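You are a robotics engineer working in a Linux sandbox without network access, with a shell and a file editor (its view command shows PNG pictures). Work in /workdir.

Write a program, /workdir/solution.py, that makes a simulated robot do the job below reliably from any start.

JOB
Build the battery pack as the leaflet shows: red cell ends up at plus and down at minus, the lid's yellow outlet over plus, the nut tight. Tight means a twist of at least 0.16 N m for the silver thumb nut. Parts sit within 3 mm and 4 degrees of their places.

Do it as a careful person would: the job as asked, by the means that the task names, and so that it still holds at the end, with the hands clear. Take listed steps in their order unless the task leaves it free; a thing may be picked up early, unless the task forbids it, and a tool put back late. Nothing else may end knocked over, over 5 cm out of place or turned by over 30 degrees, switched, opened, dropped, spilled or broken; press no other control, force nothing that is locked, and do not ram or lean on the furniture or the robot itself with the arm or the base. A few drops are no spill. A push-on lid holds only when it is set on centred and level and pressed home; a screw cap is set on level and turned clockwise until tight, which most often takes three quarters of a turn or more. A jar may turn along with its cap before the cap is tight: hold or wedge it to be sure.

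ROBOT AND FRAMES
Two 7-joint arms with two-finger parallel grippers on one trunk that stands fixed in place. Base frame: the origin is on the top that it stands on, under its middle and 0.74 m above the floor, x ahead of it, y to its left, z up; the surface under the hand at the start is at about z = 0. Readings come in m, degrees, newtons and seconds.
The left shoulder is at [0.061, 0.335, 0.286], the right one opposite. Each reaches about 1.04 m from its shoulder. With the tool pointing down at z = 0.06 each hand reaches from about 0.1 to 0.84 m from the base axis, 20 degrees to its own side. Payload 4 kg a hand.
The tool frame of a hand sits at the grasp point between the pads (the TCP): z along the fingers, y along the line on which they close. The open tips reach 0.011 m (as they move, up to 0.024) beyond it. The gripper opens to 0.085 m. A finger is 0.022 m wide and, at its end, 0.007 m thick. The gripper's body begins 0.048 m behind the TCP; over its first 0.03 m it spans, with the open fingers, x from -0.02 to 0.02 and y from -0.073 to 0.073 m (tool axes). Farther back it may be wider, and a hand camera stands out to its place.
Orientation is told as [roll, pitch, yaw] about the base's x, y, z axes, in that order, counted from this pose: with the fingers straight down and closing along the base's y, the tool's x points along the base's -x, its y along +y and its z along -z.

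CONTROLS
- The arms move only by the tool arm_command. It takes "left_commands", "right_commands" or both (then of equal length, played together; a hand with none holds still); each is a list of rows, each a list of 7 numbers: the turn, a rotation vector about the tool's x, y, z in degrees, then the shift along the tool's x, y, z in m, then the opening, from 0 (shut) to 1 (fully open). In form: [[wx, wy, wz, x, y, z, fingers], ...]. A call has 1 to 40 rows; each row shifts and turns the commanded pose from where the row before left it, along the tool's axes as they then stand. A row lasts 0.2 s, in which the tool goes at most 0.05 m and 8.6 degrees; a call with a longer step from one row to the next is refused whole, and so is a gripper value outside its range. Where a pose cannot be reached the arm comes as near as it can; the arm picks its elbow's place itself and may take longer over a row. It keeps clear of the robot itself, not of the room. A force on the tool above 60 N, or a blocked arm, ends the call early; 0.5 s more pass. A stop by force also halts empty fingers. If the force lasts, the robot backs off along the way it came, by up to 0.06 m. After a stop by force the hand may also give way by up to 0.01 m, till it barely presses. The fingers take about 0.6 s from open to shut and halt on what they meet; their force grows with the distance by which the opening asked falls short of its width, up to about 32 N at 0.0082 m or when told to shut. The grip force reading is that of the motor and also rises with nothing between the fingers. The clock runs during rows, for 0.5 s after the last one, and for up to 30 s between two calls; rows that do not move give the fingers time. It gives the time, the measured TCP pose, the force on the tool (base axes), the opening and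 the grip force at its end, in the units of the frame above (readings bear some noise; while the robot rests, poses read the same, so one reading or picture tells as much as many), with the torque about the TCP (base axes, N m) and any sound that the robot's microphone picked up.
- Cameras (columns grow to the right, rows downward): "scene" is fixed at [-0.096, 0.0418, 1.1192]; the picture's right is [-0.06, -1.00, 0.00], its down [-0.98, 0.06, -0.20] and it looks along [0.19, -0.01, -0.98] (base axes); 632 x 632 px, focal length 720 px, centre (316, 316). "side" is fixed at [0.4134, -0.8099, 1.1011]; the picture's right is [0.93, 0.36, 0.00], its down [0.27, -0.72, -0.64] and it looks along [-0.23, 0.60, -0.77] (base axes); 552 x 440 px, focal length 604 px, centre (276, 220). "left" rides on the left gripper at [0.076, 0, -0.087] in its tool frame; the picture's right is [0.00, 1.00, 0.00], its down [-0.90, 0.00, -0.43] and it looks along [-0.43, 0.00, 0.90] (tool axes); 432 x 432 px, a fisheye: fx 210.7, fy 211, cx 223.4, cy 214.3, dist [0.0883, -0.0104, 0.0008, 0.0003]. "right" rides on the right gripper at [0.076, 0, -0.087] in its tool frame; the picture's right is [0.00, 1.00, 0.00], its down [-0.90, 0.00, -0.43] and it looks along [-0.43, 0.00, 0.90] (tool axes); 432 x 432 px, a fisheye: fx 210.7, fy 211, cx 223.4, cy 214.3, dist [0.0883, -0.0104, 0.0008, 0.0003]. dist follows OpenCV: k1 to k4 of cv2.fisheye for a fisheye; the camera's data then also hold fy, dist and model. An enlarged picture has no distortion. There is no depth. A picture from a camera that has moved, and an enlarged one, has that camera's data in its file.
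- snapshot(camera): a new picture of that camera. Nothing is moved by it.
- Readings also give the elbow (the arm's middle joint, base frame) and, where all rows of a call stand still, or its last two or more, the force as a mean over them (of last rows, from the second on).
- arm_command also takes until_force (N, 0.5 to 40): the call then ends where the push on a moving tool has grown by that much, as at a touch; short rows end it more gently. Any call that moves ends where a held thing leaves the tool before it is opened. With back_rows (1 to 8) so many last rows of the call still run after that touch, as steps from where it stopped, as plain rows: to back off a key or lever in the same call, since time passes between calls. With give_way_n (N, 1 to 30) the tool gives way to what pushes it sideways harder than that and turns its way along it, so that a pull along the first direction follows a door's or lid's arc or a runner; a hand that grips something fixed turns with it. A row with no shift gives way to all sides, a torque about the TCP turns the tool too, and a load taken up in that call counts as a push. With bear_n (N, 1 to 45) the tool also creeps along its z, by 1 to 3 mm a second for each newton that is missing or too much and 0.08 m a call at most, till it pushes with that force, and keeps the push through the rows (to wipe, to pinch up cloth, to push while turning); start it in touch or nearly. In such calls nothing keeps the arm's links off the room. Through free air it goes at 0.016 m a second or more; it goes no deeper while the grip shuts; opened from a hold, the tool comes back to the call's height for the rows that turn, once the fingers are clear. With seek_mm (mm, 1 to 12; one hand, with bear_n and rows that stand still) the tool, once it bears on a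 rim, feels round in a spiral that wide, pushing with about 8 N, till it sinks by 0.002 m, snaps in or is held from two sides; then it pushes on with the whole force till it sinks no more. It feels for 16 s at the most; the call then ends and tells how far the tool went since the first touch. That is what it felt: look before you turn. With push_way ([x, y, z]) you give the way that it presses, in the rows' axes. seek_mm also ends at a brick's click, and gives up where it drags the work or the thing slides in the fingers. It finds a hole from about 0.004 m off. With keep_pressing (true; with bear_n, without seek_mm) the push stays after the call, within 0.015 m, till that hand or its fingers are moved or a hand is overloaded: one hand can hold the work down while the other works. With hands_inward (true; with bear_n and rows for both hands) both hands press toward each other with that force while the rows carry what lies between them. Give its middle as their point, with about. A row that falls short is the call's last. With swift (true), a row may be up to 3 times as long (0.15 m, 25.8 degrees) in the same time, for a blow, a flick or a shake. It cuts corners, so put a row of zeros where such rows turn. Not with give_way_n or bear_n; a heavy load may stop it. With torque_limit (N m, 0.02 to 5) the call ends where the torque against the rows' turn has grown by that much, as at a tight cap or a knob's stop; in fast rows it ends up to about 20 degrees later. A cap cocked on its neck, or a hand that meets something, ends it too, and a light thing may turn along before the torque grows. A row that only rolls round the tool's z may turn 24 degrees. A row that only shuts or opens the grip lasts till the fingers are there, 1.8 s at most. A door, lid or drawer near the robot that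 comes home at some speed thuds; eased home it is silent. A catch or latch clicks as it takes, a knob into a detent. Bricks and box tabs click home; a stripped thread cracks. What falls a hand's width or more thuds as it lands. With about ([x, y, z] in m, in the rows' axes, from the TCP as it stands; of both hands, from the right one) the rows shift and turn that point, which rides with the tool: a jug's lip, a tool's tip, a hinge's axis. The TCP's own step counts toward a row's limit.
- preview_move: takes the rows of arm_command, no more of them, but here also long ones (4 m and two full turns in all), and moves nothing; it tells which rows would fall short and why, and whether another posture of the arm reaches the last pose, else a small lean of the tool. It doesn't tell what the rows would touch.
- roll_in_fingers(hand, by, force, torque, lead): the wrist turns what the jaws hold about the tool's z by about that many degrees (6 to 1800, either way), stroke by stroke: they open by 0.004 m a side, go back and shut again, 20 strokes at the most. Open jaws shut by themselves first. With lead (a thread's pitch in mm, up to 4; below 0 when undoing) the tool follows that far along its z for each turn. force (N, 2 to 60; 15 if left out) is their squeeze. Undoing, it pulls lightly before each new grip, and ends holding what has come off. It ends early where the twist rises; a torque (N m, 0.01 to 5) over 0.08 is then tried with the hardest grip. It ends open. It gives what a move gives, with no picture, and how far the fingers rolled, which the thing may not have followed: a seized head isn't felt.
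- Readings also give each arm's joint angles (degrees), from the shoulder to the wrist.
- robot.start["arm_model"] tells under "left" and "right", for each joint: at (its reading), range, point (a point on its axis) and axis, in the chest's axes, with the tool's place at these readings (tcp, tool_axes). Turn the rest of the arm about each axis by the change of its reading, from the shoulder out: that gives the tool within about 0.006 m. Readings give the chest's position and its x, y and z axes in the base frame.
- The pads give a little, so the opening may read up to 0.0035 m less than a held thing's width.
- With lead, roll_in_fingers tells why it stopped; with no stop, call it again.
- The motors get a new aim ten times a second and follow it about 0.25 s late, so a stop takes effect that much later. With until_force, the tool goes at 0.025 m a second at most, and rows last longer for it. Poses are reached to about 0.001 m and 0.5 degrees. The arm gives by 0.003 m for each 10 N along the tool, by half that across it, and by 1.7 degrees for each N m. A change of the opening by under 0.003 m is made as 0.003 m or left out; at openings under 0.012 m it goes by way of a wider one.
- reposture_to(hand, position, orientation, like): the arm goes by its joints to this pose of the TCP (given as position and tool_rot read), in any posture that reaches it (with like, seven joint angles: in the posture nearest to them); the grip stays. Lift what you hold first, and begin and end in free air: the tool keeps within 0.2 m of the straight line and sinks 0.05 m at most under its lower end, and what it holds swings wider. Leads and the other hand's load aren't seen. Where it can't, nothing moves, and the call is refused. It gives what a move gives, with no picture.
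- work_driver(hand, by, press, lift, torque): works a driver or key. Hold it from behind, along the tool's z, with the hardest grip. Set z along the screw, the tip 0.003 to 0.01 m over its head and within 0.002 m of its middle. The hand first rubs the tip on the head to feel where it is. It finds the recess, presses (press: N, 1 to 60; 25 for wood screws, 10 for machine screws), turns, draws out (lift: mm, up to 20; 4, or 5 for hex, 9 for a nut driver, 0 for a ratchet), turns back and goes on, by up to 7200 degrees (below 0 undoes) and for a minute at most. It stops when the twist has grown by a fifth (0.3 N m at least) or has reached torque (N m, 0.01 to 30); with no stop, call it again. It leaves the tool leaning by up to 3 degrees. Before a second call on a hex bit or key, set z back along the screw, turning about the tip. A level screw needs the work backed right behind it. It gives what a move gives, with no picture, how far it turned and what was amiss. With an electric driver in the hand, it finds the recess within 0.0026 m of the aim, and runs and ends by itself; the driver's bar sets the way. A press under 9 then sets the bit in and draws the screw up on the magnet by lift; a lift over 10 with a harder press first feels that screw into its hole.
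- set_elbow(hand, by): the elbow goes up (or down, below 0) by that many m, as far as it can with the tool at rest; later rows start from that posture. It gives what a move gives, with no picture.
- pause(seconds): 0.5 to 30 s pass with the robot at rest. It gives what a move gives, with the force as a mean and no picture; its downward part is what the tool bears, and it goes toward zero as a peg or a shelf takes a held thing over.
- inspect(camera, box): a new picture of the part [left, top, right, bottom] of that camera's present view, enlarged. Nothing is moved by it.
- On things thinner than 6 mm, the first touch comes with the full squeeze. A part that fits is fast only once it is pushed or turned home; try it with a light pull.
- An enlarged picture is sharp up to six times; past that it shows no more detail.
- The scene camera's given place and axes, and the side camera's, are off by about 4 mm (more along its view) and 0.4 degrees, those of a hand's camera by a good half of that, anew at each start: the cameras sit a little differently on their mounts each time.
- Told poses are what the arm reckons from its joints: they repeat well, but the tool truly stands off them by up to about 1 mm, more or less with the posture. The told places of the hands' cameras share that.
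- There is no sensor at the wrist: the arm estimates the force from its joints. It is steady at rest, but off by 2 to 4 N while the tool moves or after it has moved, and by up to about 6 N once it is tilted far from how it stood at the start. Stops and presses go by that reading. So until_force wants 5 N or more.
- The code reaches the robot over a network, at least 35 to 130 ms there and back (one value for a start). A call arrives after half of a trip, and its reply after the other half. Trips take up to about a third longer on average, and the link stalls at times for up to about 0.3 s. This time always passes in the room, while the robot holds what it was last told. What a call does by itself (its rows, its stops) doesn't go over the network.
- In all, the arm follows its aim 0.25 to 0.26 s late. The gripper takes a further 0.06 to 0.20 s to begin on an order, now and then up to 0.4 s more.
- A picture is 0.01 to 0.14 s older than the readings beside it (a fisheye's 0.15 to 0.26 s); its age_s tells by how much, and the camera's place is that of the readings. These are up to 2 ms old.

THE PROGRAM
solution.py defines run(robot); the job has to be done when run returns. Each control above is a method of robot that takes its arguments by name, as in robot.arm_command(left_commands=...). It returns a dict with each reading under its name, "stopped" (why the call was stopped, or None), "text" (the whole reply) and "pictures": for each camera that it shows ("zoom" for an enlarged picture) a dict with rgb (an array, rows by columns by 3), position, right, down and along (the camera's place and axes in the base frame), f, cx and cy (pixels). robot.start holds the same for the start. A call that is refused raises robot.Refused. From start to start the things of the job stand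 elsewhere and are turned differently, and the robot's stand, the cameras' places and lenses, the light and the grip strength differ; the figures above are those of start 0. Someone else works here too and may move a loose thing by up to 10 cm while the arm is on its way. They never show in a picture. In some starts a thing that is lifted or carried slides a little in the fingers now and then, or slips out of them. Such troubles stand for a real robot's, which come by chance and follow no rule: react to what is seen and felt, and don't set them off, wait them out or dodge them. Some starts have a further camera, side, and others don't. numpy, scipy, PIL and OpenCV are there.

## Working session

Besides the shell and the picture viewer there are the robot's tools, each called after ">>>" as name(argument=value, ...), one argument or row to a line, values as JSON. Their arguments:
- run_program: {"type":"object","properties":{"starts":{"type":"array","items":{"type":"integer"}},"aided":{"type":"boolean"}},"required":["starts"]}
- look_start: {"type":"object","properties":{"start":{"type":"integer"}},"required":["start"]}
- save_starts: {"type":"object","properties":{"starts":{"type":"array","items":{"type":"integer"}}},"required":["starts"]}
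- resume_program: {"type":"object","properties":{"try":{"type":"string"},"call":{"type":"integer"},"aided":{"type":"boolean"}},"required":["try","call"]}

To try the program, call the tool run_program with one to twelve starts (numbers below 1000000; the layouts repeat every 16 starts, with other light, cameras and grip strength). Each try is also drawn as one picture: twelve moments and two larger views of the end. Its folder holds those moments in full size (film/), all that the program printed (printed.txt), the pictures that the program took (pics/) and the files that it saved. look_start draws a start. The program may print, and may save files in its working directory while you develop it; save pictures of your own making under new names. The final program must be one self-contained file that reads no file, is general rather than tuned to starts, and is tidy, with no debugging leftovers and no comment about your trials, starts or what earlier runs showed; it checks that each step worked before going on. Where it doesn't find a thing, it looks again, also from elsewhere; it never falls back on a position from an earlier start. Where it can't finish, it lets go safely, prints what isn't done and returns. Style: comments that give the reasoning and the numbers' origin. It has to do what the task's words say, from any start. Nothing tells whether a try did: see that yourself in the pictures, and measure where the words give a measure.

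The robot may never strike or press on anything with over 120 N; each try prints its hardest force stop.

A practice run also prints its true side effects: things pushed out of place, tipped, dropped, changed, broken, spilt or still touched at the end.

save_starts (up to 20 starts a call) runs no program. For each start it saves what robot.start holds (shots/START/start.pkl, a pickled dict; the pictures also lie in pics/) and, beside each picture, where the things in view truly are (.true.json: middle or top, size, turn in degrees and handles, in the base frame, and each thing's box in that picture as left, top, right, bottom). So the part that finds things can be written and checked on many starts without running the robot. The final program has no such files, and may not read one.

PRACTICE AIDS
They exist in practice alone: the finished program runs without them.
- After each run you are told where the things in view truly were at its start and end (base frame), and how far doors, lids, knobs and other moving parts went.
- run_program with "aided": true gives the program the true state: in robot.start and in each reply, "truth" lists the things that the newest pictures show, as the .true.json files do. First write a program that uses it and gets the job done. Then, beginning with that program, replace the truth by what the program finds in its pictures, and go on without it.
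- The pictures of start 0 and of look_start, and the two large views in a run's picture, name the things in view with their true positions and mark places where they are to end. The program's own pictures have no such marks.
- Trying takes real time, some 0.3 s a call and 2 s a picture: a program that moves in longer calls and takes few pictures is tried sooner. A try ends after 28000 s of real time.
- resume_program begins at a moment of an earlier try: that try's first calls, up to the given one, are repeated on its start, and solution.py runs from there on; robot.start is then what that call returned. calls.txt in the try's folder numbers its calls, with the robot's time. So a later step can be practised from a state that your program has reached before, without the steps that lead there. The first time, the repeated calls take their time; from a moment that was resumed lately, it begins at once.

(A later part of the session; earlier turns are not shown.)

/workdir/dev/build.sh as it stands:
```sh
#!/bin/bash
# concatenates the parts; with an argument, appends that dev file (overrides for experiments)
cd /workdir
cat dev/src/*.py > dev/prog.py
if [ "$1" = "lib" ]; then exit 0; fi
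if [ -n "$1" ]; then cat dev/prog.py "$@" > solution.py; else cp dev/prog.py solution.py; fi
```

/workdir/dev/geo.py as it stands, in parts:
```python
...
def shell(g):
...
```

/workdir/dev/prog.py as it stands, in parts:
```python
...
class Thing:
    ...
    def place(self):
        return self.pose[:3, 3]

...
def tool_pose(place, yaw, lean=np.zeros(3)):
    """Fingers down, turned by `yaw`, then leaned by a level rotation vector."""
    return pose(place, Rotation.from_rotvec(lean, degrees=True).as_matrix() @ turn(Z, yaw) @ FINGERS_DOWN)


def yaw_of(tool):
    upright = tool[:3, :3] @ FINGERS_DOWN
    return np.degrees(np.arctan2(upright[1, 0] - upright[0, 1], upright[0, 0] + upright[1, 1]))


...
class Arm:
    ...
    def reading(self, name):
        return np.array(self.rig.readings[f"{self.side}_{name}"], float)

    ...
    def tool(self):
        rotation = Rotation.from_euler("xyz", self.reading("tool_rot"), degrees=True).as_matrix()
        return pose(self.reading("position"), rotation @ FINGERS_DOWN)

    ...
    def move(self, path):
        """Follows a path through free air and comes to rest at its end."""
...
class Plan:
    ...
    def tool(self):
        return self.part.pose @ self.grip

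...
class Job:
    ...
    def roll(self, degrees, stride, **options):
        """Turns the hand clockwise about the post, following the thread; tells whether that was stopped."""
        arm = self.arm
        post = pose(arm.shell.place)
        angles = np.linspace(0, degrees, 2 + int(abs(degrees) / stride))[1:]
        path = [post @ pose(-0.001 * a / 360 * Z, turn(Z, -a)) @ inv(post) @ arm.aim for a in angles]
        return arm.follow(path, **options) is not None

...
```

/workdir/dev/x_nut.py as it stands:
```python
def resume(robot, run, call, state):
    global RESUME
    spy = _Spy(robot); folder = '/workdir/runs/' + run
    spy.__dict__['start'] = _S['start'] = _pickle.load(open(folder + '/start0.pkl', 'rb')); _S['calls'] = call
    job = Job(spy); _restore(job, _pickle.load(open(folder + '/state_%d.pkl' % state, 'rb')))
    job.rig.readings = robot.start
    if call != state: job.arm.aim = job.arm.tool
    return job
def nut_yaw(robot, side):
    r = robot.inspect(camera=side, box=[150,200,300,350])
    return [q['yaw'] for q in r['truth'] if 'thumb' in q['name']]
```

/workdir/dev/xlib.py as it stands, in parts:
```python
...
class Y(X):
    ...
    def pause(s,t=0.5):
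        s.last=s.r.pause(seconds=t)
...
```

```bash
cd /workdir; cat dev/src/20_vision.py
```

```text
# -------------------------------------------------------------------- vision


def over(value, level, width):
    """A soft test of value > level."""
    return np.clip((value - level) / width + 0.5, 0, 1)


def colour_maps(rgb):
    """How well each pixel agrees with each of COLOURS.

    The log ratios u = red / green and v = blue / green hardly change with the
    light. They are near (1.2, -0.1) for red, (0.65, -0.65) orange, (-0.7, -0.6)
    green, (-0.6, 0.3) the spacer, (-0.2, 0.1) the mat, (0.1, -1.2) yellow and
    (0.15, -0.3) wood; the limits lie about halfway between neighbours.
    """
    red, green, blue = np.moveaxis(np.log(rgb + 10), -1, 0)
    u, v, level = red - green, blue - green, rgb.max(axis=-1)
    neutral = over(v - u, -0.26, 0.14) * over(u - v, -0.2, 0.14) * over(u + v, -0.25, 0.2) * over(-u, -0.25, 0.2)
    maps = dict(
        red=over(u, 0.5, 0.3) * over(u + 1.8 * v, 0.15, 0.4),
        green=over(-u, 0.2, 0.2) * over(-v, 0.15, 0.2),
        blue=over(v - u + (level - 130).clip(-25) / 220, 0.62, 0.25) * over(v - u, 0.3, 0.15) * over(v, 0.08, 0.1),
        yellow=over(-v, 0.65, 0.3) * over(-u, -0.32, 0.15) * over(u, -0.15, 0.1) * over(level, 90, 40),
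        orange=over(u, 0.42, 0.15) * over(-u - 1.8 * v, -0.15, 0.4),
        black=over(-level, -90, 50),
        grey=neutral * over(-level, -175, 50),   # the black lid, also in glare
        silver=neutral * over(level, 85, 50),
        white=neutral * over(level, 125, 60),
        wood=over(u - v, 0.25, 0.14) * over(-u, -0.45, 0.15) * over(u, 0.02, 0.08))
    return np.stack([maps[name] for name in COLOURS]).astype(np.float32)


def blurred(image, sigma):
    return cv2.GaussianBlur(image, (0, 0), sigma)


def camera_frame(picture):
    axes = np.array([picture["right"], picture["down"], picture["along"]]).T
    return pose(picture["position"], Rotation.from_matrix(axes).as_matrix())


class View:
    """A pinhole picture and its camera; `focus` is the point whose distance sets the scale."""

    def __init__(self, picture, focus, mount=np.eye(4), gains=(1, 1, 1), blinds=()):
        self.rgb, self.focus = np.float32(picture["rgb"]) * np.float32(gains), np.asarray(focus, float)
        self.frame = camera_frame(picture) @ mount
        self.lens = np.array([[picture["f"], 0, picture["cx"]], [0, picture["f"], picture["cy"]], [0, 0, 1]])
        self.eye = self.frame[:3, 3]
        self.pixel = (self.focus - self.eye) @ self.frame[:3, 2] / picture["f"]   # metres
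        self.tones = blurred(np.log(self.rgb + 25), 0.8)
        # Pixels that the robot itself covers, and those at the border, tell nothing.
        self.shown = np.zeros(self.rgb.shape[:2], np.uint8)
        self.shown[2:-2, 2:-2] = 1
        self.layers = {}
        for points in blinds:
            self.hide(points)

    def hide(self, points):
        """Leaves out what lies behind the convex body with these corners."""
        cv2.fillConvexPoly(self.shown, cv2.convexHull(self.project(points).astype(np.int32)), 0)
        self.layers.clear()

    def matrix(self, mount=np.eye(4)):
        return self.lens @ inv(self.frame @ mount)[:3]

    def project(self, points, mount=np.eye(4)):
        matrix = self.matrix(mount)
        image = np.atleast_2d(points) @ matrix[:, :3].T + matrix[:, 3]
        return image[:, :2] / np.maximum(image[:, 2:], 0.005)

    def shows(self, points):
        height, width = self.shown.shape
        u, v = np.rint(np.clip(self.project(points), 0, [width - 1, height - 1])).astype(int).T
        return self.shown[v, u] > 0

    def at_height(self, pixel, z):
        ray = self.frame[:3, :3] @ inv(self.lens) @ [*pixel, 1]
        return self.eye + ray * (z - self.eye[2]) / min(ray[2], -1e-3)

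    def match(self, thing):
        return self.layer(thing.model.grain).rate(thing.model, thing.pose[None], thing.floor)[0]

    def colour(self, name, points):
        layer = self.layer(0.001)
        index, _ = layer.locate(layer.matrix[None], points)
        return layer.colours[COLOURS.index(name)].take(index).mean()

    def balance(self, shell):
        """The gains that make the shell's top the slightly warm white that it is."""
        spots = SHELL.spots[SHELL.spots[:, 7] == COLOURS.index("white"), :3]
        pixels = np.float32(self.project(carried(shell.pose, spots)))
        samples = cv2.remap(self.rgb, pixels[None], None, cv2.INTER_NEAREST)[0]
        white = samples[samples[:, 2] >= np.median(samples[:, 2])].mean(0) + 1
        return np.clip(np.array([1.02, 1, 0.95]) * white[1] / white, 0.85, 1.18)

    def layer(self, grain, smear=0.0):
        """The colour maps and the edge field, at `grain` metres a pixel if the picture is finer."""
        if (grain, smear) not in self.layers:
            self.layers[grain, smear] = Layer(self, min(1.0, self.pixel / grain), smear)
        return self.layers[grain, smear]


class Layer:
    """A view made ready for rating many poses at once."""

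    def __init__(self, view, scale, smear):
        size = max(8, round(view.rgb.shape[1] * scale)), max(8, round(view.rgb.shape[0] * scale))
        rgb = cv2.resize(view.rgb, size, interpolation=cv2.INTER_AREA)
        sx, sy = size[0] / view.rgb.shape[1], size[1] / view.rgb.shape[0]
        self.shrink = np.array([[sx, 0, (sx - 1) / 2], [0, sy, (sy - 1) / 2], [0, 0, 1]])
        self.matrix, self.eye, self.size = self.shrink @ view.matrix(), view.eye, size
        self.pixel = view.pixel / sx
        self.shown = cv2.resize(view.shown, size, interpolation=cv2.INTER_NEAREST).astype(np.float32)
        self.shown[[0, -1]] = self.shown[:, [0, -1]] = 0
        self.colours = colour_maps(rgb)
        # Edges are kept as vectors of twice their angle, so that either polarity
        # counts alike, and level off with contrast, so that faint ones count too.
        tones = blurred(np.log(rgb + 25), 0.6)
        gx, gy = (cv2.Sobel(tones, cv2.CV_32F, *order, scale=1 / 8) for order in ((1, 0), (0, 1)))
        field = np.stack([(gy * gy - gx * gx).mean(-1), (-2 * gx * gy).mean(-1)])
        self.field = field / ((gx * gx + gy * gy).mean(-1) + 0.035 ** 2)
        if smear:
            sigma = smear / self.pixel
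            self.colours = np.stack([blurred(plane, sigma) for plane in self.colours])
            self.field = np.stack([blurred(plane, sigma) for plane in self.field]) * float(np.hypot(1, sigma / 1.5))

    def locate(self, matrices, points):
        """Flat pixel indices of the points under each matrix, and their homogeneous places."""
        image = matrices[..., :3] @ points.T + matrices[..., 3:]
        depth = np.maximum(image[:, 2], 0.005)
        u = np.clip(image[:, 0] / depth + 0.5, 0, self.size[0] - 1).astype(np.intp)
        v = np.clip(image[:, 1] / depth + 0.5, 0, self.size[1] - 1).astype(np.intp)
        return v * self.size[0] + u, image

    def rate(self, model, poses, floor=-1.0, thin=1):
        """Agreement, 0 to 1, of the model's colours and edges with the picture at each pose."""
        poses = facing(model, poses, self.eye).astype(np.float32)
        matrices = self.matrix.astype(np.float32) @ poses
        eye = np.einsum("nji,nj->ni", poses[:, :3, :3], self.eye.astype(np.float32) - poses[:, :3, 3])

        def frontal(points, normals):
            return (eye @ normals.T - (points * normals).sum(1)) / norm(eye, axis=1, keepdims=True)

        def mean(points, index, weight, value):
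            # What is hidden is mostly forgiven, up to about half of the whole.
            weight = weight * (poses[:, 2, :3] @ points.T + poses[:, 2, 3:] > floor)
            seen = weight * self.shown.take(index)
            whole = weight.sum(1) + 1e-12
            return (seen * value).sum(1) / np.maximum(0.75 * seen.sum(1) + 0.25 * whole, 0.65 * whole)

        spots = model.spots[::thin].astype(np.float32)
        index, _ = self.locate(matrices, spots[:, :3])
        value = self.colours.take(index + spots[:, 7].astype(np.intp) * self.shown.size)
        colour = mean(spots[:, :3], index, spots[:, 6] * np.maximum(frontal(spots[:, :3], spots[:, 3:6]), 0), value)

        edges = model.edges[::thin].astype(np.float32)
        points = edges[:, :3]
        index, image = self.locate(matrices, points)
        along = matrices[..., :3] @ edges[:, 3:6].T
        du, dv = ((along[:, i] * image[:, 2] - image[:, i] * along[:, 2]) for i in (0, 1))
        length = du * du + dv * dv + 1e-12
        value = (self.field[0].take(index) * (du * du - dv * dv) + self.field[1].take(index) * 2 * du * dv) / length
        one, other = frontal(points, edges[:, 6:9]) > 0, frontal(points, edges[:, 9:12]) > 0
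        # On the outline, where only one face shows, the model's colour has to end.
        beyond, _ = self.locate(matrices, points + model.spacing * unit(edges[:, 6:9] + edges[:, 9:12]))
        value = value - 0.7 * (one != other) * self.colours[COLOURS.index(model.keys[0])].take(beyond)
        outline = mean(points, index, (one | other) * edges[:, 12] * np.sqrt(length), value)
        return colour * (0.2 + 0.8 * outline)

    def seeds(self, model, most):
        """Pixels of the view at which the model's key colours stand out on its scale."""
        key = self.colours[[COLOURS.index(name) for name in model.keys]].max(0) * self.shown
        size = model.high - model.low
        sigma = 0.25 * np.sqrt(size.max() * np.median(size)) / self.pixel
        contrast = blurred(key, sigma) - blurred(key, 2.5 * sigma)
        span = 2 * int(0.7 * sigma) + 3
        v, u = np.nonzero((contrast >= cv2.dilate(contrast, np.ones((span, span)))) & (contrast > 0.03))
        order = np.argsort(-contrast[v, u])[:most]
        return (np.c_[u, v, np.ones(len(u))][order] @ inv(self.shrink).T)[:, :2]


def facing(model, poses, eye):
    """The poses, with a round model rolled to face the camera."""
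    if not model.is_round:
        return poses
    axis, toward = poses[..., :3, 2], eye - poses[..., :3, 3]
    side = unit(np.cross(axis, toward + 1e-7 * X))
    return pose(poses[..., :3, 3], np.stack([np.cross(side, axis), side, axis], axis=-1))


def resting(up):
    """A rotation that makes the direction `up` point up."""
    return turn(X, 180) if up[2] < -0.9999 else swing(up, Z)


def search(view, thing, spread, axes=np.eye(3), grounded=False):
    """The best pose near the thing's; `spread` is the doubt in its three shifts and turns.

    A cloud of guesses is rated, and the next cloud is drawn more narrowly
    round the best few. In a wide search the first clouds are rated on a
    smeared copy of the picture, where a near miss still counts. A grounded
    guess is lowered till it touches the table.
    """
    model, spread = thing.model, np.array(spread, float)
    random = np.random.default_rng(0)
    any_way, wide = spread[5] >= 180, spread[0] > 0.005
    count = 200 if not spread[3:].any() else 1200 if wide and not model.is_round else 600
    guesses = random.normal(0, spread, (count, 6))
    guesses[0] = 0
    width = np.minimum(spread, 30) / 2.5
    for rank in range(7):
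        poses = nudged(thing.pose, guesses, axes)
        if grounded:
            poses[:, 2, 3] = -(poses[:, 2, :3] @ model.edges[:, :3].T).min(1)
        layer = view.layer(model.grain, smear=2 * model.grain * (wide and rank < 3))
        match = layer.rate(model, poses, thing.floor, thin=3 if rank < 4 else 1)
        order = np.argsort(-match)
        if rank == 3 and match[order[0]] < 0.12:
            break
        best = guesses[order[:max(2, 20 - 4 * rank)]]
        fresh = best[random.integers(len(best), size=count // (3 if rank < 3 else 6))]
        guesses = np.vstack([best, fresh + random.normal(0, width, fresh.shape)])
        if any_way and not model.is_round:
            # A long part also fits fairly well end for end, or a hole further along.
            slide = np.r_[poses[order[0], :2, 0], np.zeros(4)] * spread[0]
            guesses = np.vstack([guesses, best + [0, 0, 0, 0, 0, 180],
                                 best[0] + np.outer(np.linspace(-4, 4, 61), slide)])
        width = width * 0.6
    return Thing(model, poses[order[0]], match[order[0]], thing.floor)


def inside(thing, point, margin=0.0):
    """Whether the point lies over or under a level thing's outline."""
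    local = carried(inv(thing.pose), point)[:2]
    return np.all(local > thing.model.low[:2] - margin) and np.all(local < thing.model.high[:2] + margin)


def distinct(things):
    """The best of each group of matches that claim the same room."""
    kept = []
    for thing in sorted(things, key=lambda t: -t.match):
        if not any(clash(thing, other) for other in kept):
            kept.append(thing)
    return kept


def spine(thing):
    """Points along a thing's longest axis."""
    size = thing.model.high - thing.model.low
    return carried(thing.pose, np.outer(np.linspace(-0.4, 0.4, 9), size * (size == size.max())))


def clash(a, b):
    if a.model is b.model is LEAFLET:
        return apart(a.pose, b.pose) < 0.35
    gaps = norm(spine(a)[:, None] - spine(b)[None], axis=2)
    return gaps.min() < (0.017 if a.model is b.model else 0.011) or apart(a.pose, b.pose) < 0.012


def detect(view, model, supports=(), expected=(), most=12):
    """Matches of the model in the view, best first.

    Each seed is tried in every way that the model can rest, on the table and
    on or in those `supports` (thing, height of its top, depth of its holes)
    that lie under it.
    """
    size = (model.high - model.low).max()
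    found = []
    layer = view.layer(model.grain)
    seeds = [*layer.seeds(model, most), *(view.project(place)[0] for place in expected)]
    if model is RACK:   # it is the colour of the table, but the cells in it stand out
        seeds += [*layer.seeds(CELL, 5)]
    if model is LID:    # shadows are as dark, but its outlet stands out
        seeds += [*layer.seeds(OUTLET, 2)]
    for pixel in seeds:
        trials = []
        for (up, height), (holder, top, depth) in itertools.product(model.rests, [(None, 0, 0), *supports]):
            sunk = model is CELL and up[2] != 0 and depth > 0
            place = view.at_height(pixel, height + top - sunk * depth)
            if holder is None or inside(holder, place, 0.02):
                start = Thing(model, pose(place, resting(up)), floor=top if sunk else -1)
                any_way = not (model.is_round and abs(up[2]) == 1)
                trial = search(view, start, (0.15 * size, 0.15 * size, 0, 0, 0, 180 * any_way))
                if (inside(holder, trial.place) if holder else
                        not any(inside(other, trial.place, -0.003) for other, _, _ in supports)):
                    trials.append(trial)
        # From afar a nut looks much the same however it lies; the usual way goes first.
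        found += sorted(trials, key=lambda t: -t.match - 0.05 * (abs(t.up[2]) > 0.99))[:1]
    return distinct(found)


def detect_leaflets(view, shell):
    """Leaflets stand behind the work and face the robot; arms and wall are as white, so no seeds."""
    (up, height), = LEAFLET.rests
    guesses = [Thing(LEAFLET, pose([shell.place[0] + 0.27, shell.place[1] + dy, height], turn(Z, -90) @ resting(up)))
               for dy in np.arange(-0.8, 0.81, 0.1)]
    return distinct([search(view, guess, (0.05, 0.05, 0, 0, 0, 8)) for guess in guesses])


def find_edges(view, model, at, reach, floor, mount):
    """The model's visible edge points, the picture's edges within `reach` of them, and their normals."""
    points, tangents = carried(at, model.edges[:, :3]), model.edges[:, 3:6] @ at[:3, :3].T
    toward = unit(view.eye - points)
    frontal = np.maximum(*[(model.edges[:, i:i + 3] @ at[:3, :3].T * toward).sum(1) for i in (6, 9)])
    keep = ((frontal > 0.02) & (points[:, 2] > floor) & view.shows(points)
            & (norm(np.cross(tangents, toward), axis=1) > 0.15))
    if not keep.any():
        return np.empty((0, 3)), np.empty((0, 2)), np.empty((0, 2))
    pixels = view.project(points[keep], mount)
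    along = unit(view.project(points[keep] + 1e-4 * tangents[keep], mount) - pixels)
    across = along[:, ::-1] * [1, -1]
    reach = max(reach / view.pixel, 1.5)
    offsets = np.arange(-reach - 1.5, reach + 1.6, 0.5)
    profile = 0
    for slide in (-1.5, 0, 1.5):
        line = (pixels + slide * along)[:, None] + offsets[:, None] * across[:, None]
        profile = profile + cv2.remap(view.tones, line.astype(np.float32), None, cv2.INTER_CUBIC) / 3
    slope, offsets = norm(profile[:, 4:] - profile[:, :-4], axis=2), offsets[2:-2]
    # Of several edges the strong and near one is taken; a parabola gives its exact place.
    peak = (slope[:, 1:-1] >= slope[:, :-2]) & (slope[:, 1:-1] > slope[:, 2:]) & (slope[:, 1:-1] > 0.06)
    worth = peak * np.sqrt(slope[:, 1:-1]) * np.exp(-(offsets[1:-1] / reach) ** 2)
    index, rows = worth.argmax(1) + 1, np.arange(len(pixels))
    a, b, c = (slope[rows, index + i] for i in (-1, 0, 1))
    offset = offsets[index] + 0.25 * (a - c) / np.minimum(a - 2 * b + c, -1e-9)
    good = worth.max(1) > 0
    return model.edges[keep, :3][good], (pixels + offset[:, None] * across)[good], across[good]


def snugness(view, thing):
    """How many of the thing's edge points lie within about 0.25 mm of an edge in the picture."""
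    at = facing(thing.model, thing.pose, view.eye)
    points, pixels, across = find_edges(view, thing.model, at, 0.0005, thing.floor, np.eye(4))
    error = ((view.project(carried(at, points)) - pixels) * across).sum(1) * view.pixel
    return np.exp(-(error / 0.00025) ** 2).sum()


def fit(thing, views, doubt, axes=np.eye(3), mount_doubt=np.zeros(6), reach=0.003, guides=()):
    """The thing moved till its edges lie on those of the pictures, and the camera's correction.

    `doubt` tells how far it may be off in each of the three shifts and turns,
    in `axes`; `mount_doubt` the same for the camera on its mount. Where the views
    disagree at first, `guides` gives the pose at which each one shows the thing.
    """
    model, doubts = thing.model, np.r_[doubt, mount_doubt]
    free = doubts > 0
    start = facing(model, thing.pose, views[0].eye)

    def unpack(values):
        step = np.zeros(12)
        step[free] = values * doubts[free]
        return nudged(start, step[:6], axes), nudged(np.eye(4), step[6:])

    def misfit(values, found, noise):
        at, mount = unpack(values)
        parts = [values]
        for view, (points, pixels, across) in zip(views, found):
            # Edge errors are mostly shared, so that a picture counts as some 20
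            # measurements; Cauchy's loss mutes the edges of other things.
            error = ((view.project(carried(at, points), mount) - pixels) * across).sum(1)
            error = error / max(noise / view.pixel, 0.4)
            parts.append(np.sign(error) * np.sqrt(np.log1p(error ** 2) * 20 / max(len(error), 20)))
        return np.concatenate(parts)

    values = np.zeros(free.sum())
    for window in np.geomspace(reach, reach / 4, 4):
        at, mount = unpack(values)
        found = [find_edges(view, model, guide, window, thing.floor, mount)
                 for view, guide in zip(views, guides or [at] * len(views))]
        values = least_squares(misfit, values, args=(found, 0.003 if guides else window / 5), max_nfev=8).x
        guides = ()
    at, mount = unpack(values)
    return Thing(model, at, thing.match, thing.floor), mount


class Camera:
    """A fixed camera, or that of a hand."""

    def __init__(self, robot, name, blinds, arm=None):
        self.robot, self.name, self.blinds, self.arm = robot, name, blinds, arm
        self.data = robot.start["pictures"][name]
        self.frame = camera_frame(self.data)
        if arm:
            self.frame = inv(arm.tool) @ self.frame
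        self.mount, self.gains = np.eye(4), np.ones(3)   # corrections, found at the shell

    def look(self, focus, half):
        """An enlarged view of what lies within `half` of the focus, or None if that is out of sight."""
        data = self.data
        x, y, z = carried(inv(self.arm.tool @ self.frame if self.arm else self.frame), focus)
        off_axis = np.arctan2(np.hypot(x, y), z)
        radius = np.tan(min(off_axis, 1.5))
        if data.get("model") == "fisheye":
            radius = off_axis * (1 + np.polyval([*data["dist"][::-1], 0], off_axis ** 2))
        middle = np.array([data["cx"], data["cy"]]) + data["f"] * radius * unit(np.array([x, y]))
        size = np.array(data["rgb"].shape[1::-1])
        span = min(2 * data["f"] * np.arctan(half / norm([x, y, z])), size.min())
        if np.any(abs(middle - size / 2) > size / 2 + span / 4):
            return None
        corner = np.clip(middle - span / 2, 0, size - span)
        return self.enlarged([*corner, *(corner + span)], focus)

    def look_wide(self):
        """All that a fixed camera sees."""
        along = self.frame[:3, 2]
        focus = self.frame[:3, 3] - along * self.frame[2, 3] / min(along[2], -0.2)
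        return self.enlarged([0, 0, *self.data["rgb"].shape[1::-1]], focus)

    def enlarged(self, box, focus):
        picture = self.robot.inspect(camera=self.name, box=[int(edge) for edge in box])["pictures"]["zoom"]
        return View(picture, focus, self.mount, self.gains, self.blinds())
```

```bash
cd /workdir; cat dev/debug.py dev/x_nut.py dev/x_n1.py dev/ed.py
```

```text
# ======================= dev overlay =======================
import time as _time, pickle as _pickle, os as _os
_S = dict(n=0, rig=None, truth=None, t0=_time.time())
np.set_printoptions(suppress=True, linewidth=200)
_NAMES={'cell':'green cell','spacer':'blue cell spacer','lid':'black contact lid','nut':'silver thumb nut','shell':'white pack shell','rack':'wooden cell rack','leaflet':'leaflet'}
_LOG = None
def _log(*a):
    global _LOG
    if _LOG is None: _LOG = open('log.txt','a')
    print('[%5.1f c%d r%3.0f]' % (_S['rig'].readings['time'], _S.get('calls',0), _time.time()-_S['t0']), *a, flush=True, file=_LOG)
def _mm(v): return np.round(np.asarray(v)*1000,1)
def _T(t): return 'None' if t is None else '%s m%.2f %s up%s b%.1f' % (t.model.name, t.match, _mm(t.place), np.round(t.up,2), bearing(t.pose[:3,0]))
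def _true(t):
    c=[q for q in _S['truth'] or [] if q['name']==_NAMES[t.model.name]]
    if not c: return ''
    q=min(c,key=lambda q:norm(q['centre']-t.place)); return '| true %s tilt %s yaw %s'%(q['centre'],q['tilt'],q['yaw'])
def _draw(view, things, tag):
    im=np.clip(view.rgb,0,255).astype(np.uint8)[:,:,::-1].copy(); im[view.shown==0]=im[view.shown==0]//2+np.uint8([0,0,50])
    for t in things:
        if t is None: continue
        at=facing(t.model,t.pose,view.eye); e=t.model.edges; P=carried(at,e[:,:3]); tw=view.eye-P
        vis=(np.maximum(*[(e[:,i:i+3]@at[:3,:3].T*tw).sum(1) for i in(6,9)])>0)&(P[:,2]>t.floor)
        for u,v in np.clip(view.project(P[vis]),-99,9999): cv2.circle(im,(int(round(u)),int(round(v))),1,(0,255,255),-1)
        u,v=view.project(t.place)[0]; cv2.putText(im,'%s %.2f'%(t.model.name[:2],t.match),(int(np.clip(u,0,im.shape[1]-70))+8,int(np.clip(v,15,im.shape[0]))),cv2.FONT_HERSHEY_SIMPLEX,.5,(255,0,255),2)
    cv2.putText(im,'%d %s'%(view.n,tag),(5,im.shape[0]-8),cv2.FONT_HERSHEY_SIMPLEX,.6,(255,255,0),2)
    cv2.imwrite('v%03d_%s.jpg'%(view.n,tag),im)
def _wrap(owner, name, after=None, before=None):
    f = globals()[name] if owner is None else getattr(owner, name)
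    def g(*a, **k):
        if before: before(*a, **k)
        r = f(*a, **k)
        if after: after(r, *a, **k)
        return r
    if owner is None: globals()[name] = g
    else: setattr(owner, name, g)
class _Spy:
    def __init__(s, robot): s.__dict__['r'] = robot
    def __getattr__(s, name):
        f = getattr(s.r, name)
        if name in ('start', 'Refused'): return f
        def g(**k):
            _S['calls'] = _S.get('calls', 0) + 1
            try: r = f(**k)
            except s.r.Refused as e: _log('  REFUSED', name, e, k if name == 'reposture_to' else ''); raise
            if name == 'inspect': _S['truth'] = r.get('truth'); _S['pic'] = r['pictures']['zoom']
            if name == 'preview_move' and 'every row is in reach' not in r['text']: _log('  preview:', r['text'][:170].replace('\n',' '))
            if r.get('stopped') or 'seek_mm' in k:
                h = 'left' if 'left_commands' in k else 'right'
                _log('  stop:', str(r.get('stopped')).replace('stopped in ','').replace('on the tool changed by as much as was asked; the commanded pose now lies on the row','')[:50], r[h+'_position'], 'F', r[h+'_wrist_force'], 'T', r[h+'_wrist_torque'], 'w', r[h+'_grip_width'])
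            if name == 'reposture_to':
                h = k['hand']; dq = np.array(r[h+'_joint angles'])-k['like']
                if abs(dq).max() > 25: _log('  posture', h, np.round(r[h+'_joint angles']), 'want', np.round(k['like']))
            for l in r.get('text','').split('\n'):
                if name != 'preview_move' and name != 'inspect' and l and not l.startswith(('left_','right_','chest','time','stopped','stops so far','right joints','left joints')): _log('  text:', l[:200])
            return r
        return g
def _keep(view, cam, box, focus):
    _S['n'] += 1; view.n = _S['n']; _S['view'] = view
    pic = dict(_S['pic']); ok, png = cv2.imencode('.png', np.asarray(pic['rgb'])); pic['rgb'] = png
    _pickle.dump(dict(pic=pic, focus=focus, mount=cam.mount, gains=cam.gains, blinds=cam.blinds(), truth=_S['truth'], camera=cam.name,
                      tool=cam.arm.tool if cam.arm else None, load=(cam.arm.load.model.name, cam.arm.load.pose) if cam.arm and cam.arm.load else None,
                      shell=cam.arm.shell.pose if cam.arm and cam.arm.shell else None), open('v%03d.pkl' % view.n, 'wb'))
_wrap(Camera, 'enlarged', _keep)
_wrap(Rig, '__init__', lambda r, s, robot: _S.update(rig=s))
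def _noted(r, s, view, close=False):
    _draw(view, r + [s.rack], 'close' if close else 'survey')
    _log(' note v%d' % view.n, ' '.join('%s%.2f(%d,%d,%d)' % (t.model.name[0], t.match, *(t.place*1000)) for t in r), 'complete' if s.is_complete() else '')
_wrap(Bench, 'note', _noted)
_wrap(Bench, 'note_leaflets', lambda r, s, view: (_draw(view, s.leaflets+[s.shell], 'leaf'), _log(' leaflets', [_T(t) for t in s.leaflets])))
_wrap(None, 'refined', lambda r, view, part: _log(' refined v%d' % view.n, _T(r), _true(r)))
def _held(r, view, load, tool):
    if r is None: _log(' held v%d None' % view.n); _draw(view, [Thing(load.model, tool@load.pose)], 'heldnone'); return
    t = Thing(r.model, tool@r.pose); t.match = r.match = view.match(t); _draw(view, [t], 'held')
    _log(' held v%d %s m%.2f d%s turn%s' % (view.n, r.model.name, r.match, _mm(r.place-load.place), np.round(turn_vector(swing(load.pose[:3,2], r.pose[:3,2])),1)), _mm(t.place), _true(t))
_wrap(None, 'as_held', _held)
def _seat(r, view, seat, shell):
    t = seated_at(seat, shell); t.pose = shifted(t.pose, (r or 0)*Z); t.match = view.match(t); _draw(view, [t], 'seat')
    _log(' seat v%d %s h=%s m%.2f' % (view.n, seat.model.name, None if r is None else round(r*1000,1), t.match), _true(t))
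_wrap(None, 'height_over_seat', _seat)
_wrap(None, 'plus_lead', lambda r, view, shell: (_draw(view, [Thing(SHELL, shell, view.match(Thing(SHELL, shell)))], 'calib'), _S.setdefault('lead', []).append(round(float(r),2))))
_wrap(Job, 'calibrate', lambda r, s, arm: _log('calibrated', arm.side, _T(arm.shell), 'mount', _mm(arm.camera.mount[:3,3]), np.round(turn_vector(arm.camera.mount[:3,:3]),2), 'gains', np.round(arm.camera.gains,2), 'lead', _S.pop('lead'), _true(arm.shell)))
def lean_of(tool): return np.array([angle(tool[:3,2], -Z)])
def _P(p):
    rel = p.release(p.load)
    return '%s %s left=%d pick yaw %.0f lean %.0f tw %.0f z %.1f -> %s yaw %.0f lean %.0f tw %.0f' % (p.arm.side, p.part.model.name, p.moves_left, yaw_of(p.tool), norm(lean_of(p.tool)), p.arm.twist(p.tool), p.tool[2,3]*1000, _mm(p.place), yaw_of(rel), norm(lean_of(rel)), p.arm.twist(rel))
_wrap(Job, 'choose', lambda r, s, model: _log('PLAN', _P(r)))
_wrap(Job, 'adapted', lambda r, s, plan, may_seat: r is not plan and _log('ADAPTED', _P(r)))
_wrap(Job, 'pick', lambda r, s, plan: _log(' picked w', plan.arm.reading('grip_width'), 'N', plan.arm.reading('grasp_force'), 'q', plan.arm.reading('joint angles')))
_wrap(Job, 'set_in', lambda r, s, plan: _log(' set_in', r, 'off', _mm(plan.arm.tool[:3,3]-plan.release(plan.arm.load)[:3,3])))
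_wrap(Job, 'stroke', lambda r, s, w: _log(' stroke %.0f twist %.2f' % r))
_wrap(Arm, 'travel', lambda r, s, goal, room: r or _log('  no way', s.side, _mm(s.aim[:3,3]), '->', _mm(goal[:3,3]), np.round(s.posture(goal))))
_wrap(Setback, '__init__', lambda r, s, why: _log('SETBACK', why))
_MODELS = {m.name: m for m in (CELL, SPACER, LID, NUT, SHELL, RACK, LEAFLET)}
def _pk(t): return None if t is None else (t.model.name, t.pose, t.match, t.floor)
def _un(t): return None if t is None else Thing(_MODELS[t[0]], *t[1:])
def _dump(job):
    b, st = job.bench, job.rig.robot.start
    start = _S.get('start') or {k: v for k, v in st.items() if k != 'truth'}
    if not _os.path.exists('start0.pkl'): _pickle.dump(start, open('start0.pkl', 'wb'))
    _pickle.dump(dict(shell=_pk(b.shell), rack=_pk(b.rack), leaflets=[_pk(t) for t in b.leaflets], loose=[_pk(t) for t in b.loose],
        filled=[SEATS.index(s) for s in b.filled], mirages=[_pk(t) for t in b.mirages], arm=job.arm and job.arm.side,
        arms=[(a.aim, a.opening, a.ordered, _pk(a.load), _pk(a.shell), a.camera.mount, a.camera.gains) for a in job.rig.arms],
        gains=[c.gains for c in job.rig.cameras], readings={k: v for k, v in job.rig.readings.items() if k not in ('pictures', 'truth')}),
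        open('state_%d.pkl' % _S.get('calls', 0), 'wb'))
    _log('STEP', 'filled', sorted(SEATS.index(s) for s in b.filled), 'loose', ' '.join('%s%.2f(%d,%d,%d)' % (t.model.name[0], t.match, *(t.place*1000)) for t in b.loose))
_wrap(Job, 'step', before=_dump)
def _restore(job, s):
    b = job.bench
    b.shell, b.rack = _un(s['shell']), _un(s['rack']); b.leaflets, b.loose, b.mirages = ([_un(t) for t in s[k]] for k in ('leaflets', 'loose', 'mirages'))
    b.filled = [SEATS[i] for i in s['filled']]; job.arm = {a.side: a for a in job.rig.arms}.get(s['arm'])
    for a, v in zip(job.rig.arms, s['arms']):
        a.aim, a.opening, a.ordered = v[:3]; a.load, a.shell = _un(v[3]), _un(v[4]); a.camera.mount, a.camera.gains = v[5:]
    for c, g in zip(job.rig.cameras, s['gains']): c.gains = g
    job.rig.readings = s['readings']
RESUME = None   # (run folder, call)
_plain_run = run
def run(robot):
    spy = _Spy(robot)
    if RESUME:
        folder = '/workdir/runs/' + RESUME[0]
        spy.__dict__['start'] = _S['start'] = _pickle.load(open(folder + '/start0.pkl', 'rb')); _S['calls'] = RESUME[1]
        state = _pickle.load(open(folder + '/state_%d.pkl' % RESUME[1], 'rb'))
        _wrap(Job, '__init__', lambda r, s, robot: _restore(s, state))
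    _plain_run(spy)
    _log('END')
def resume(robot, run, call, state):
    global RESUME
    spy = _Spy(robot); folder = '/workdir/runs/' + run
    spy.__dict__['start'] = _S['start'] = _pickle.load(open(folder + '/start0.pkl', 'rb')); _S['calls'] = call
    job = Job(spy); _restore(job, _pickle.load(open(folder + '/state_%d.pkl' % state, 'rb')))
    job.rig.readings = robot.start
    if call != state: job.arm.aim = job.arm.tool
    return job
def nut_yaw(robot, side):
    r = robot.inspect(camera=side, box=[150,200,300,350])
    return [q['yaw'] for q in r['truth'] if 'thumb' in q['name']]
def run(robot):
    job = resume(robot, '020_start3', 311, 258); arm = job.arm; W = 0.0246
    arm.opening = arm.ordered = W + 0.012
    job.roll(-250, 8); arm.move([tool_pose([*arm.shell.place[:2], arm.tool[2,3]], yaw_of(arm.aim))])
    T = lambda: arm.reading('wrist_torque')[2]
    print('start', nut_yaw(robot, 'right'), arm.tool[:3,3])
    arm.grip(W); y0 = yaw_of(arm.tool); print('grip', T(), arm.reading('grasp_force'))
    for i in range(36):
        job.roll(2.9, 1.5); print('%.1f %.2f %.4f' % (wrapped(yaw_of(arm.tool)-y0), T(), arm.reading('grip_width')), nut_yaw(robot,'right'), end=' | ' if i%3<2 else '\n')
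    arm.set_fingers(W+.012); print('open', T())
    job.roll(-90, 8)
    for torque in (0.17, 0.25, 0.4):
        r = robot.roll_in_fingers(hand='right', by=120, force=60, torque=torque, lead=1); job.rig.readings = r; arm.aim = arm.tool
        print(torque, [l for l in r['text'].split('\n') if not l.startswith(('left','right_','chest','time'))], nut_yaw(robot,'right'))
def sub(f, a, b, n=1):
    s=open(f).read(); assert s.count(a)==n, (f, a, s.count(a)); open(f,'w').write(s.replace(a,b))
R='/workdir/dev/src/'
H,M,V,A,B,P,J=[R+n for n in '00_head.py 10_models.py 20_vision.py 30_arm.py 40_bench.py 50_plan.py 60_job.py'.split()]
D='/workdir/dev/debug.py'
```

```bash
cd /workdir; ls runs | tail -20; cat runs/021*/printed.txt | cut -c1-400; grep -n "stroke\|SETBACK\|STEP" runs/020_start3/log.txt | tail -75 | cut -c1-100
```

```text
013_start0
014_start0
015_start13
015_start2
015_start5
015_start6
016_start6
017_start11
017_start14
017_start3
017_start4
017_start8
017_start9
018_start11
019_start11
020_start1
020_start11
020_start3
020_start8
021_start3
start [84.0] [ 0.1991 -0.5799  0.1141]
grip -0.14 19.6
-2.6 0.06 0.0249 [81.0] | -5.5 0.08 0.0249 [78.0] | -8.6 0.07 0.0249 [75.0]
-11.4 -0.11 0.0249 [72.0] | -14.0 0.01 0.0249 [70.0] | -17.1 -0.15 0.0249 [66.0]
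-20.0 -0.10 0.0249 [64.0] | -23.1 -0.16 0.0249 [60.0] | -25.7 0.21 0.0249 [58.0]
-28.4 -0.05 0.0249 [55.0] | -31.6 -0.05 0.0249 [52.0] | -34.6 -0.12 0.0249 [49.0]
-37.5 -0.14 0.0249 [46.0] | -40.3 -0.02 0.0249 [43.0] | -43.4 -0.28 0.0249 [40.0]
-46.2 -0.16 0.0249 [37.0] | -49.2 -0.05 0.0249 [34.0] | -51.9 0.11 0.0249 [32.0]
-55.0 -0.39 0.0249 [29.0] | -57.6 -0.27 0.0249 [26.0] | -60.6 -0.03 0.0249 [23.0]
-63.7 0.14 0.0249 [20.0] | -66.2 0.00 0.0249 [17.0] | -69.1 -0.18 0.0249 [14.0]
-72.1 -0.32 0.0249 [11.0] | -75.1 -0.12 0.0249 [9.0] | -78.0 -0.16 0.0249 [6.0]
-81.0 -0.09 0.0249 [3.0] | -83.9 -0.09 0.0249 [0.0] | -86.6 -0.19 0.0249 [-3.0]
-89.6 0.09 0.0249 [-6.0] | -92.4 -0.07 0.0249 [-9.0] | -95.6 -0.13 0.0249 [-12.0]
-98.3 -0.12 0.0249 [-15.0] | -101.2 -0.16 0.0249 [-18.0] | -104.1 -0.12 0.0249 [-20.0]
open 0.02
0.17 ['fingers rolled: 88.0', 'strokes: 3', 'stopped: the twist at the wrist rose to the torque asked for'] [-125.0]
0.25 ['fingers rolled: 2.0', 'strokes: 2', 'stopped: the twist at the wrist rose to the torque asked for'] [-136.0]
0.4 ['fingers rolled: 120.0', 'strokes: 2'] [-144.0]
6:[ 18.3 c10 r 24] STEP filled [] loose c0.86(321,-339,34) c0.83(290,-507,34) c0.83(214,-407,40) c0.
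8:[ 53.6 c22 r 35] STEP filled [] loose c0.86(321,-339,34) c0.83(290,-507,34) c0.83(214,-407,40) c0.
17:[ 97.1 c48 r 56] STEP filled [2] loose c0.83(290,-507,34) c0.83(214,-407,40) s0.92(60,-641,5) l0.
26:[135.4 c74 r 74] STEP filled [0, 2] loose c0.83(214,-407,40) s0.92(60,-641,5) l0.48(293,-600,6) l
35:[174.2 c100 r 92] STEP filled [0, 2, 3] loose s0.92(60,-641,5) l0.48(293,-600,6) l0.50(82,-251,56
44:[217.0 c126 r112] STEP filled [0, 1, 2, 3] loose s0.92(60,-641,5) l0.48(293,-600,6) l0.50(82,-251
53:[253.5 c153 r129] STEP filled [0, 1, 2, 3, 4] loose l0.48(293,-600,6) l0.50(82,-251,56) n0.98(43,
58:[294.4 c170 r144] SETBACK no lid is where one seemed to be
62:[318.2 c178 r158] STEP filled [0, 1, 2, 3, 4] loose l0.65(293,-599,6) l0.52(257,-326,14) n0.98(43
71:[372.5 c205 r174] STEP filled [0, 1, 2, 3, 4, 5] loose l0.52(257,-326,14) n0.98(43,-495,10)
79:[408.1 c227 r184] STEP filled [0, 1, 2, 3, 4, 5] loose l0.52(257,-326,14) n1.00(138,-780,9)
88:[456.2 c258 r201] STEP filled [0, 1, 2, 3, 4, 5, 6] loose l0.52(257,-326,14)
90:[485.7 c269 r212]  stroke 255 twist -0.08
91:[510.6 c275 r222]  stroke 255 twist 0.00
92:[531.1 c281 r233]  stroke 255 twist -0.05
93:[556.3 c287 r249]  stroke 255 twist 0.09
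94:[577.0 c293 r267]  stroke 255 twist -0.01
96:[592.0 c299 r276]  stroke 37 twist -0.01
97:[608.9 c305 r296]  stroke 255 twist -0.03
98:[630.9 c311 r318]  stroke 255 twist 0.08
100:[645.6 c317 r328]  stroke 34 twist 0.03
102:[654.7 c323 r335]  stroke 22 twist 0.01
104:[663.4 c329 r343]  stroke 23 twist 0.00
106:[672.0 c335 r351]  stroke 21 twist 0.01
108:[683.0 c341 r361]  stroke 111 twist 0.16
110:[693.8 c347 r367]  stroke 26 twist 0.17
112:[702.7 c353 r373]  stroke 16 twist 0.17
114:[720.0 c359 r385]  stroke 239 twist 0.09
116:[735.8 c365 r393]  stroke 26 twist 0.14
118:[744.6 c371 r398]  stroke 28 twist 0.13
120:[753.7 c377 r403]  stroke 30 twist 0.14
122:[762.7 c383 r409]  stroke 27 twist 0.02
124:[771.8 c389 r414]  stroke 32 twist 0.07
126:[781.2 c395 r420]  stroke 35 twist 0.17
128:[791.3 c401 r426]  stroke 30 twist 0.04
130:[800.7 c407 r432]  stroke 31 twist 0.14
131:[803.5 c409 r432] SETBACK the nut did not get tight
134:[818.6 c418 r438] STEP filled [0, 1, 2, 3, 4, 5, 6] loose l0.52(257,-326,14)
136:[846.8 c429 r452]  stroke 255 twist 0.01
138:[861.4 c435 r458]  stroke 17 twist 0.14
140:[869.7 c441 r463]  stroke 16 twist 0.12
142:[878.5 c447 r467]  stroke 35 twist 0.14
144:[888.0 c453 r471]  stroke 37 twist 0.14
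146:[898.5 c459 r476]  stroke 66 twist 0.15
148:[908.2 c465 r480]  stroke 17 twist 0.11
149:[925.6 c471 r490]  stroke 255 twist 0.09
151:[941.0 c477 r495]  stroke 39 twist 0.14
153:[950.0 c483 r499]  stroke 17 twist 0.06
155:[959.2 c489 r503]  stroke 39 twist 0.15
157:[968.0 c495 r507]  stroke 19 twist 0.03
159:[976.8 c501 r511]  stroke 22 twist 0.13
161:[985.2 c507 r514]  stroke 19 twist 0.02
163:[994.2 c513 r518]  stroke 24 twist 0.13
165:[1003.0 c519 r522]  stroke 17 twist 0.04
167:[1011.6 c525 r525]  stroke 16 twist 0.04
169:[1020.1 c531 r529]  stroke 16 twist 0.07
171:[1028.5 c537 r533]  stroke 18 twist 0.06
173:[1038.6 c543 r538]  stroke 47 twist 0.05
175:[1049.8 c549 r542]  stroke 82 twist 0.15
177:[1059.7 c555 r546]  stroke 16 twist 0.17
179:[1068.1 c561 r549]  stroke 16 twist 0.07
181:[1076.7 c567 r552]  stroke 20 twist 0.09
182:[1079.3 c569 r553] SETBACK the nut did not get tight
185:[1094.4 c578 r557] STEP filled [0, 1, 2, 3, 4, 5, 6] loose l0.52(257,-326,14)
188:[1114.4 c589 r564]  stroke 17 twist 0.09
189:[1131.2 c595 r573]  stroke 255 twist 0.12
191:[1145.4 c601 r578]  stroke 19 twist 0.09
193:[1154.0 c607 r582]  stroke 16 twist 0.05
195:[1163.8 c613 r587]  stroke 16 twist 0.19
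197:[1172.0 c619 r591]  stroke 21 twist 0.03
199:[1180.3 c625 r595]  stroke 16 twist 0.15
201:[1188.4 c631 r598]  stroke 16 twist 0.12
203:[1196.5 c637 r602]  stroke 16 twist 0.11
205:[1204.8 c643 r605]  stroke 16 twist 0.15
207:[1213.3 c649 r609]  stroke 17 twist 0.22
```

```bash
cd /workdir; cat > dev/x_n2.py <<'EOF'
def run(robot):
    job = resume(robot, '020_start3', 311, 258); arm = job.arm; W = 0.0246
    arm.opening = arm.ordered = W + 0.012
    job.roll(-150, 8); arm.move([tool_pose([*arm.shell.place[:2], arm.tool[2,3]], yaw_of(arm.aim))])
    print('start', nut_yaw(robot, 'right'), arm.tool[:3,3], arm.reading('joint angles'))
    print('rest', [robot.pause(seconds=0.5)['right_wrist_torque'][2] for _ in range(8)])
    def go(by, torque, force=60):
        t0 = job.rig.readings['time']
        r = robot.roll_in_fingers(hand='right', by=by, force=force, torque=torque, lead=1); job.rig.readings = r; arm.aim = arm.tool
        print(torque, [l for l in r['text'].split('\n') if not l.startswith(('left','right_','chest','time'))], r['stopped'], nut_yaw(robot,'right'), 'z', r['right_position'], 'w', r['right_grip_width'], 'yaw', r['right_tool_rot'], 'dt %.1f' % (r['time']-t0))
    for torque in (0.1, 0.1, 0.1, 0.13, 0.13, 0.16, 0.16, 0.2, 0.2, 0.2, 0.25, 0.25, 0.25, 0.3, 0.3, 0.35, 0.35):
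        go(240, torque)
EOF
dev/build.sh dev/debug.py dev/x_nut.py dev/x_n2.py
```

```text
(no output)
```

>>> resume_program(
  try="020_start3",
  call=311,
  aided=true,
)

```text
start 3: the program ran to its end; ended at 937 s after 45 calls; force stops 0; side effects: none; picture: runs/022_start3/film.png
truly, at the start (base frame, m): 
truly, at the end (base frame, m): green cell middle [0.199, -0.597, 0.043], turned 168.0 degrees; green cell middle [0.199, -0.562, 0.043], turned -17.0 degrees; green cell middle [0.199, -0.538, 0.043], turned -152.0 degrees; green cell middle [0.199, -0.622, 0.043], turned 19.0 degrees; blue cell spacer middle [0.199, -0.58, 0.062], turned -90.0 degrees; black contact lid middle [0.199, -0.58, 0.083], turned -90.0 degrees; silver thumb nut middle [0.199, -0.58, 0.094], turned -156.0 degrees; white pack shell middle [0.199, -0.58, 0.049], turned -90.0 degrees; wooden cell rack middle [0.233, -0.343, 0.015], turned -99.0 degrees; leaflet middle [0.527, -0.598, 0.133], turned -88.0 degrees; spring clamp middle [0.481, 0.589, 0.013], turned 125.0 degrees; ball bearing middle [0.274, 0.36, 0.024], turned -90.0 degrees; gold shaft nut middle [0.274, 0.31, 0.028], turned 90.0 degrees; bearing peg board middle [0.274, 0.31, 0.013], turned -90.0 degrees
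rist rose to the torque asked for [-126.0] z [0.1996, -0.5805, 0.1141] w 0.0376 yaw [0.0, -0.3, -20.9] dt 12.8
0.16 ['fingers rolled: 2.0', 'strokes: 2', 'stopped: the twist at the wrist rose to the torque asked for'] the twist at the wrist rose to the torque asked for [-130.0] z [0.1996, -0.5808, 0.1141] w 0.0376 yaw [-0.1, -0.2, -25.5] dt 12.2
0.16 ['fingers rolled: 2.0', 'strokes: 2', 'stopped: the twist at the wrist rose to the torque asked for'] the twist at the wrist rose to the torque asked for [-134.0] z [0.1999, -0.5809, 0.114] w 0.0376 yaw [0.0, -0.3, -29.7] dt 12.7
0.2 ['fingers rolled: 2.0', 'strokes: 2', 'stopped: the twist at the wrist rose to the torque asked for'] the twist at the wrist rose to the torque asked for [-138.0] z [0.1995, -0.5811, 0.1141] w 0.0376 yaw [0.0, -0.2, -34.5] dt 12.8
0.2 ['fingers rolled: 2.0', 'strokes: 2', 'stopped: the twist at the wrist rose to the torque asked for'] the twist at the wrist rose to the torque asked for [-142.0] z [0.1994, -0.5808, 0.1141] w 0.0376 yaw [-0.1, -0.3, -38.5] dt 12.8
0.2 ['fingers rolled: 2.0', 'strokes: 2', 'stopped: the twist at the wrist rose to the torque asked for'] the twist at the wrist rose to the torque asked for [-144.0] z [0.1991, -0.5806, 0.114] w 0.0376 yaw [-0.1, -0.2, -41.3] dt 12.7
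0.25 ['fingers rolled: 2.0', 'strokes: 2', 'stopped: the twist at the wrist rose to the torque asked for'] the twist at the wrist rose to the torque asked for [-147.0] z [0.1991, -0.5807, 0.114] w 0.0376 yaw [0.0, -0.2, -45.0] dt 12.8
0.25 ['fingers rolled: 29.0', 'strokes: 2', 'stopped: the twist at the wrist rose to the torque asked for'] the twist at the wrist rose to the torque asked for [-148.0] z [0.1985, -0.5795, 0.1139] w 0.0376 yaw [-0.3, -0.3, -75.7] dt 14.5
0.25 ['fingers rolled: 27.0', 'strokes: 2', 'stopped: the twist at the wrist rose to the torque asked for'] the twist at the wrist rose to the torque asked for [-149.0] z [0.199, -0.5793, 0.114] w 0.0376 yaw [-0.1, -0.4, -106.2] dt 14.7
0.3 ['fingers rolled: 240.0', 'strokes: 3'] None [-151.0] z [0.1995, -0.5797, 0.116] w 0.0376 yaw [-0.3, 0.1, 13.7] dt 32.9
0.3 ['fingers rolled: 240.0', 'strokes: 3'] None [-153.0] z [0.199, -0.58, 0.1171] w 0.0376 yaw [-0.5, 0.0, -46.1] dt 24.4
0.35 ['fingers rolled: 240.0', 'strokes: 2'] None [-154.0] z [0.1989, -0.579, 0.1185] w 0.0369 yaw [-0.3, -0.9, -105.7] dt 24.2
0.35 ['fingers rolled: 240.0', 'strokes: 3'] None [-156.0] z [0.1985, -0.5797, 0.1192] w 0.0376 yaw [-0.6, 0.4, 14.4] dt 34.9
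```

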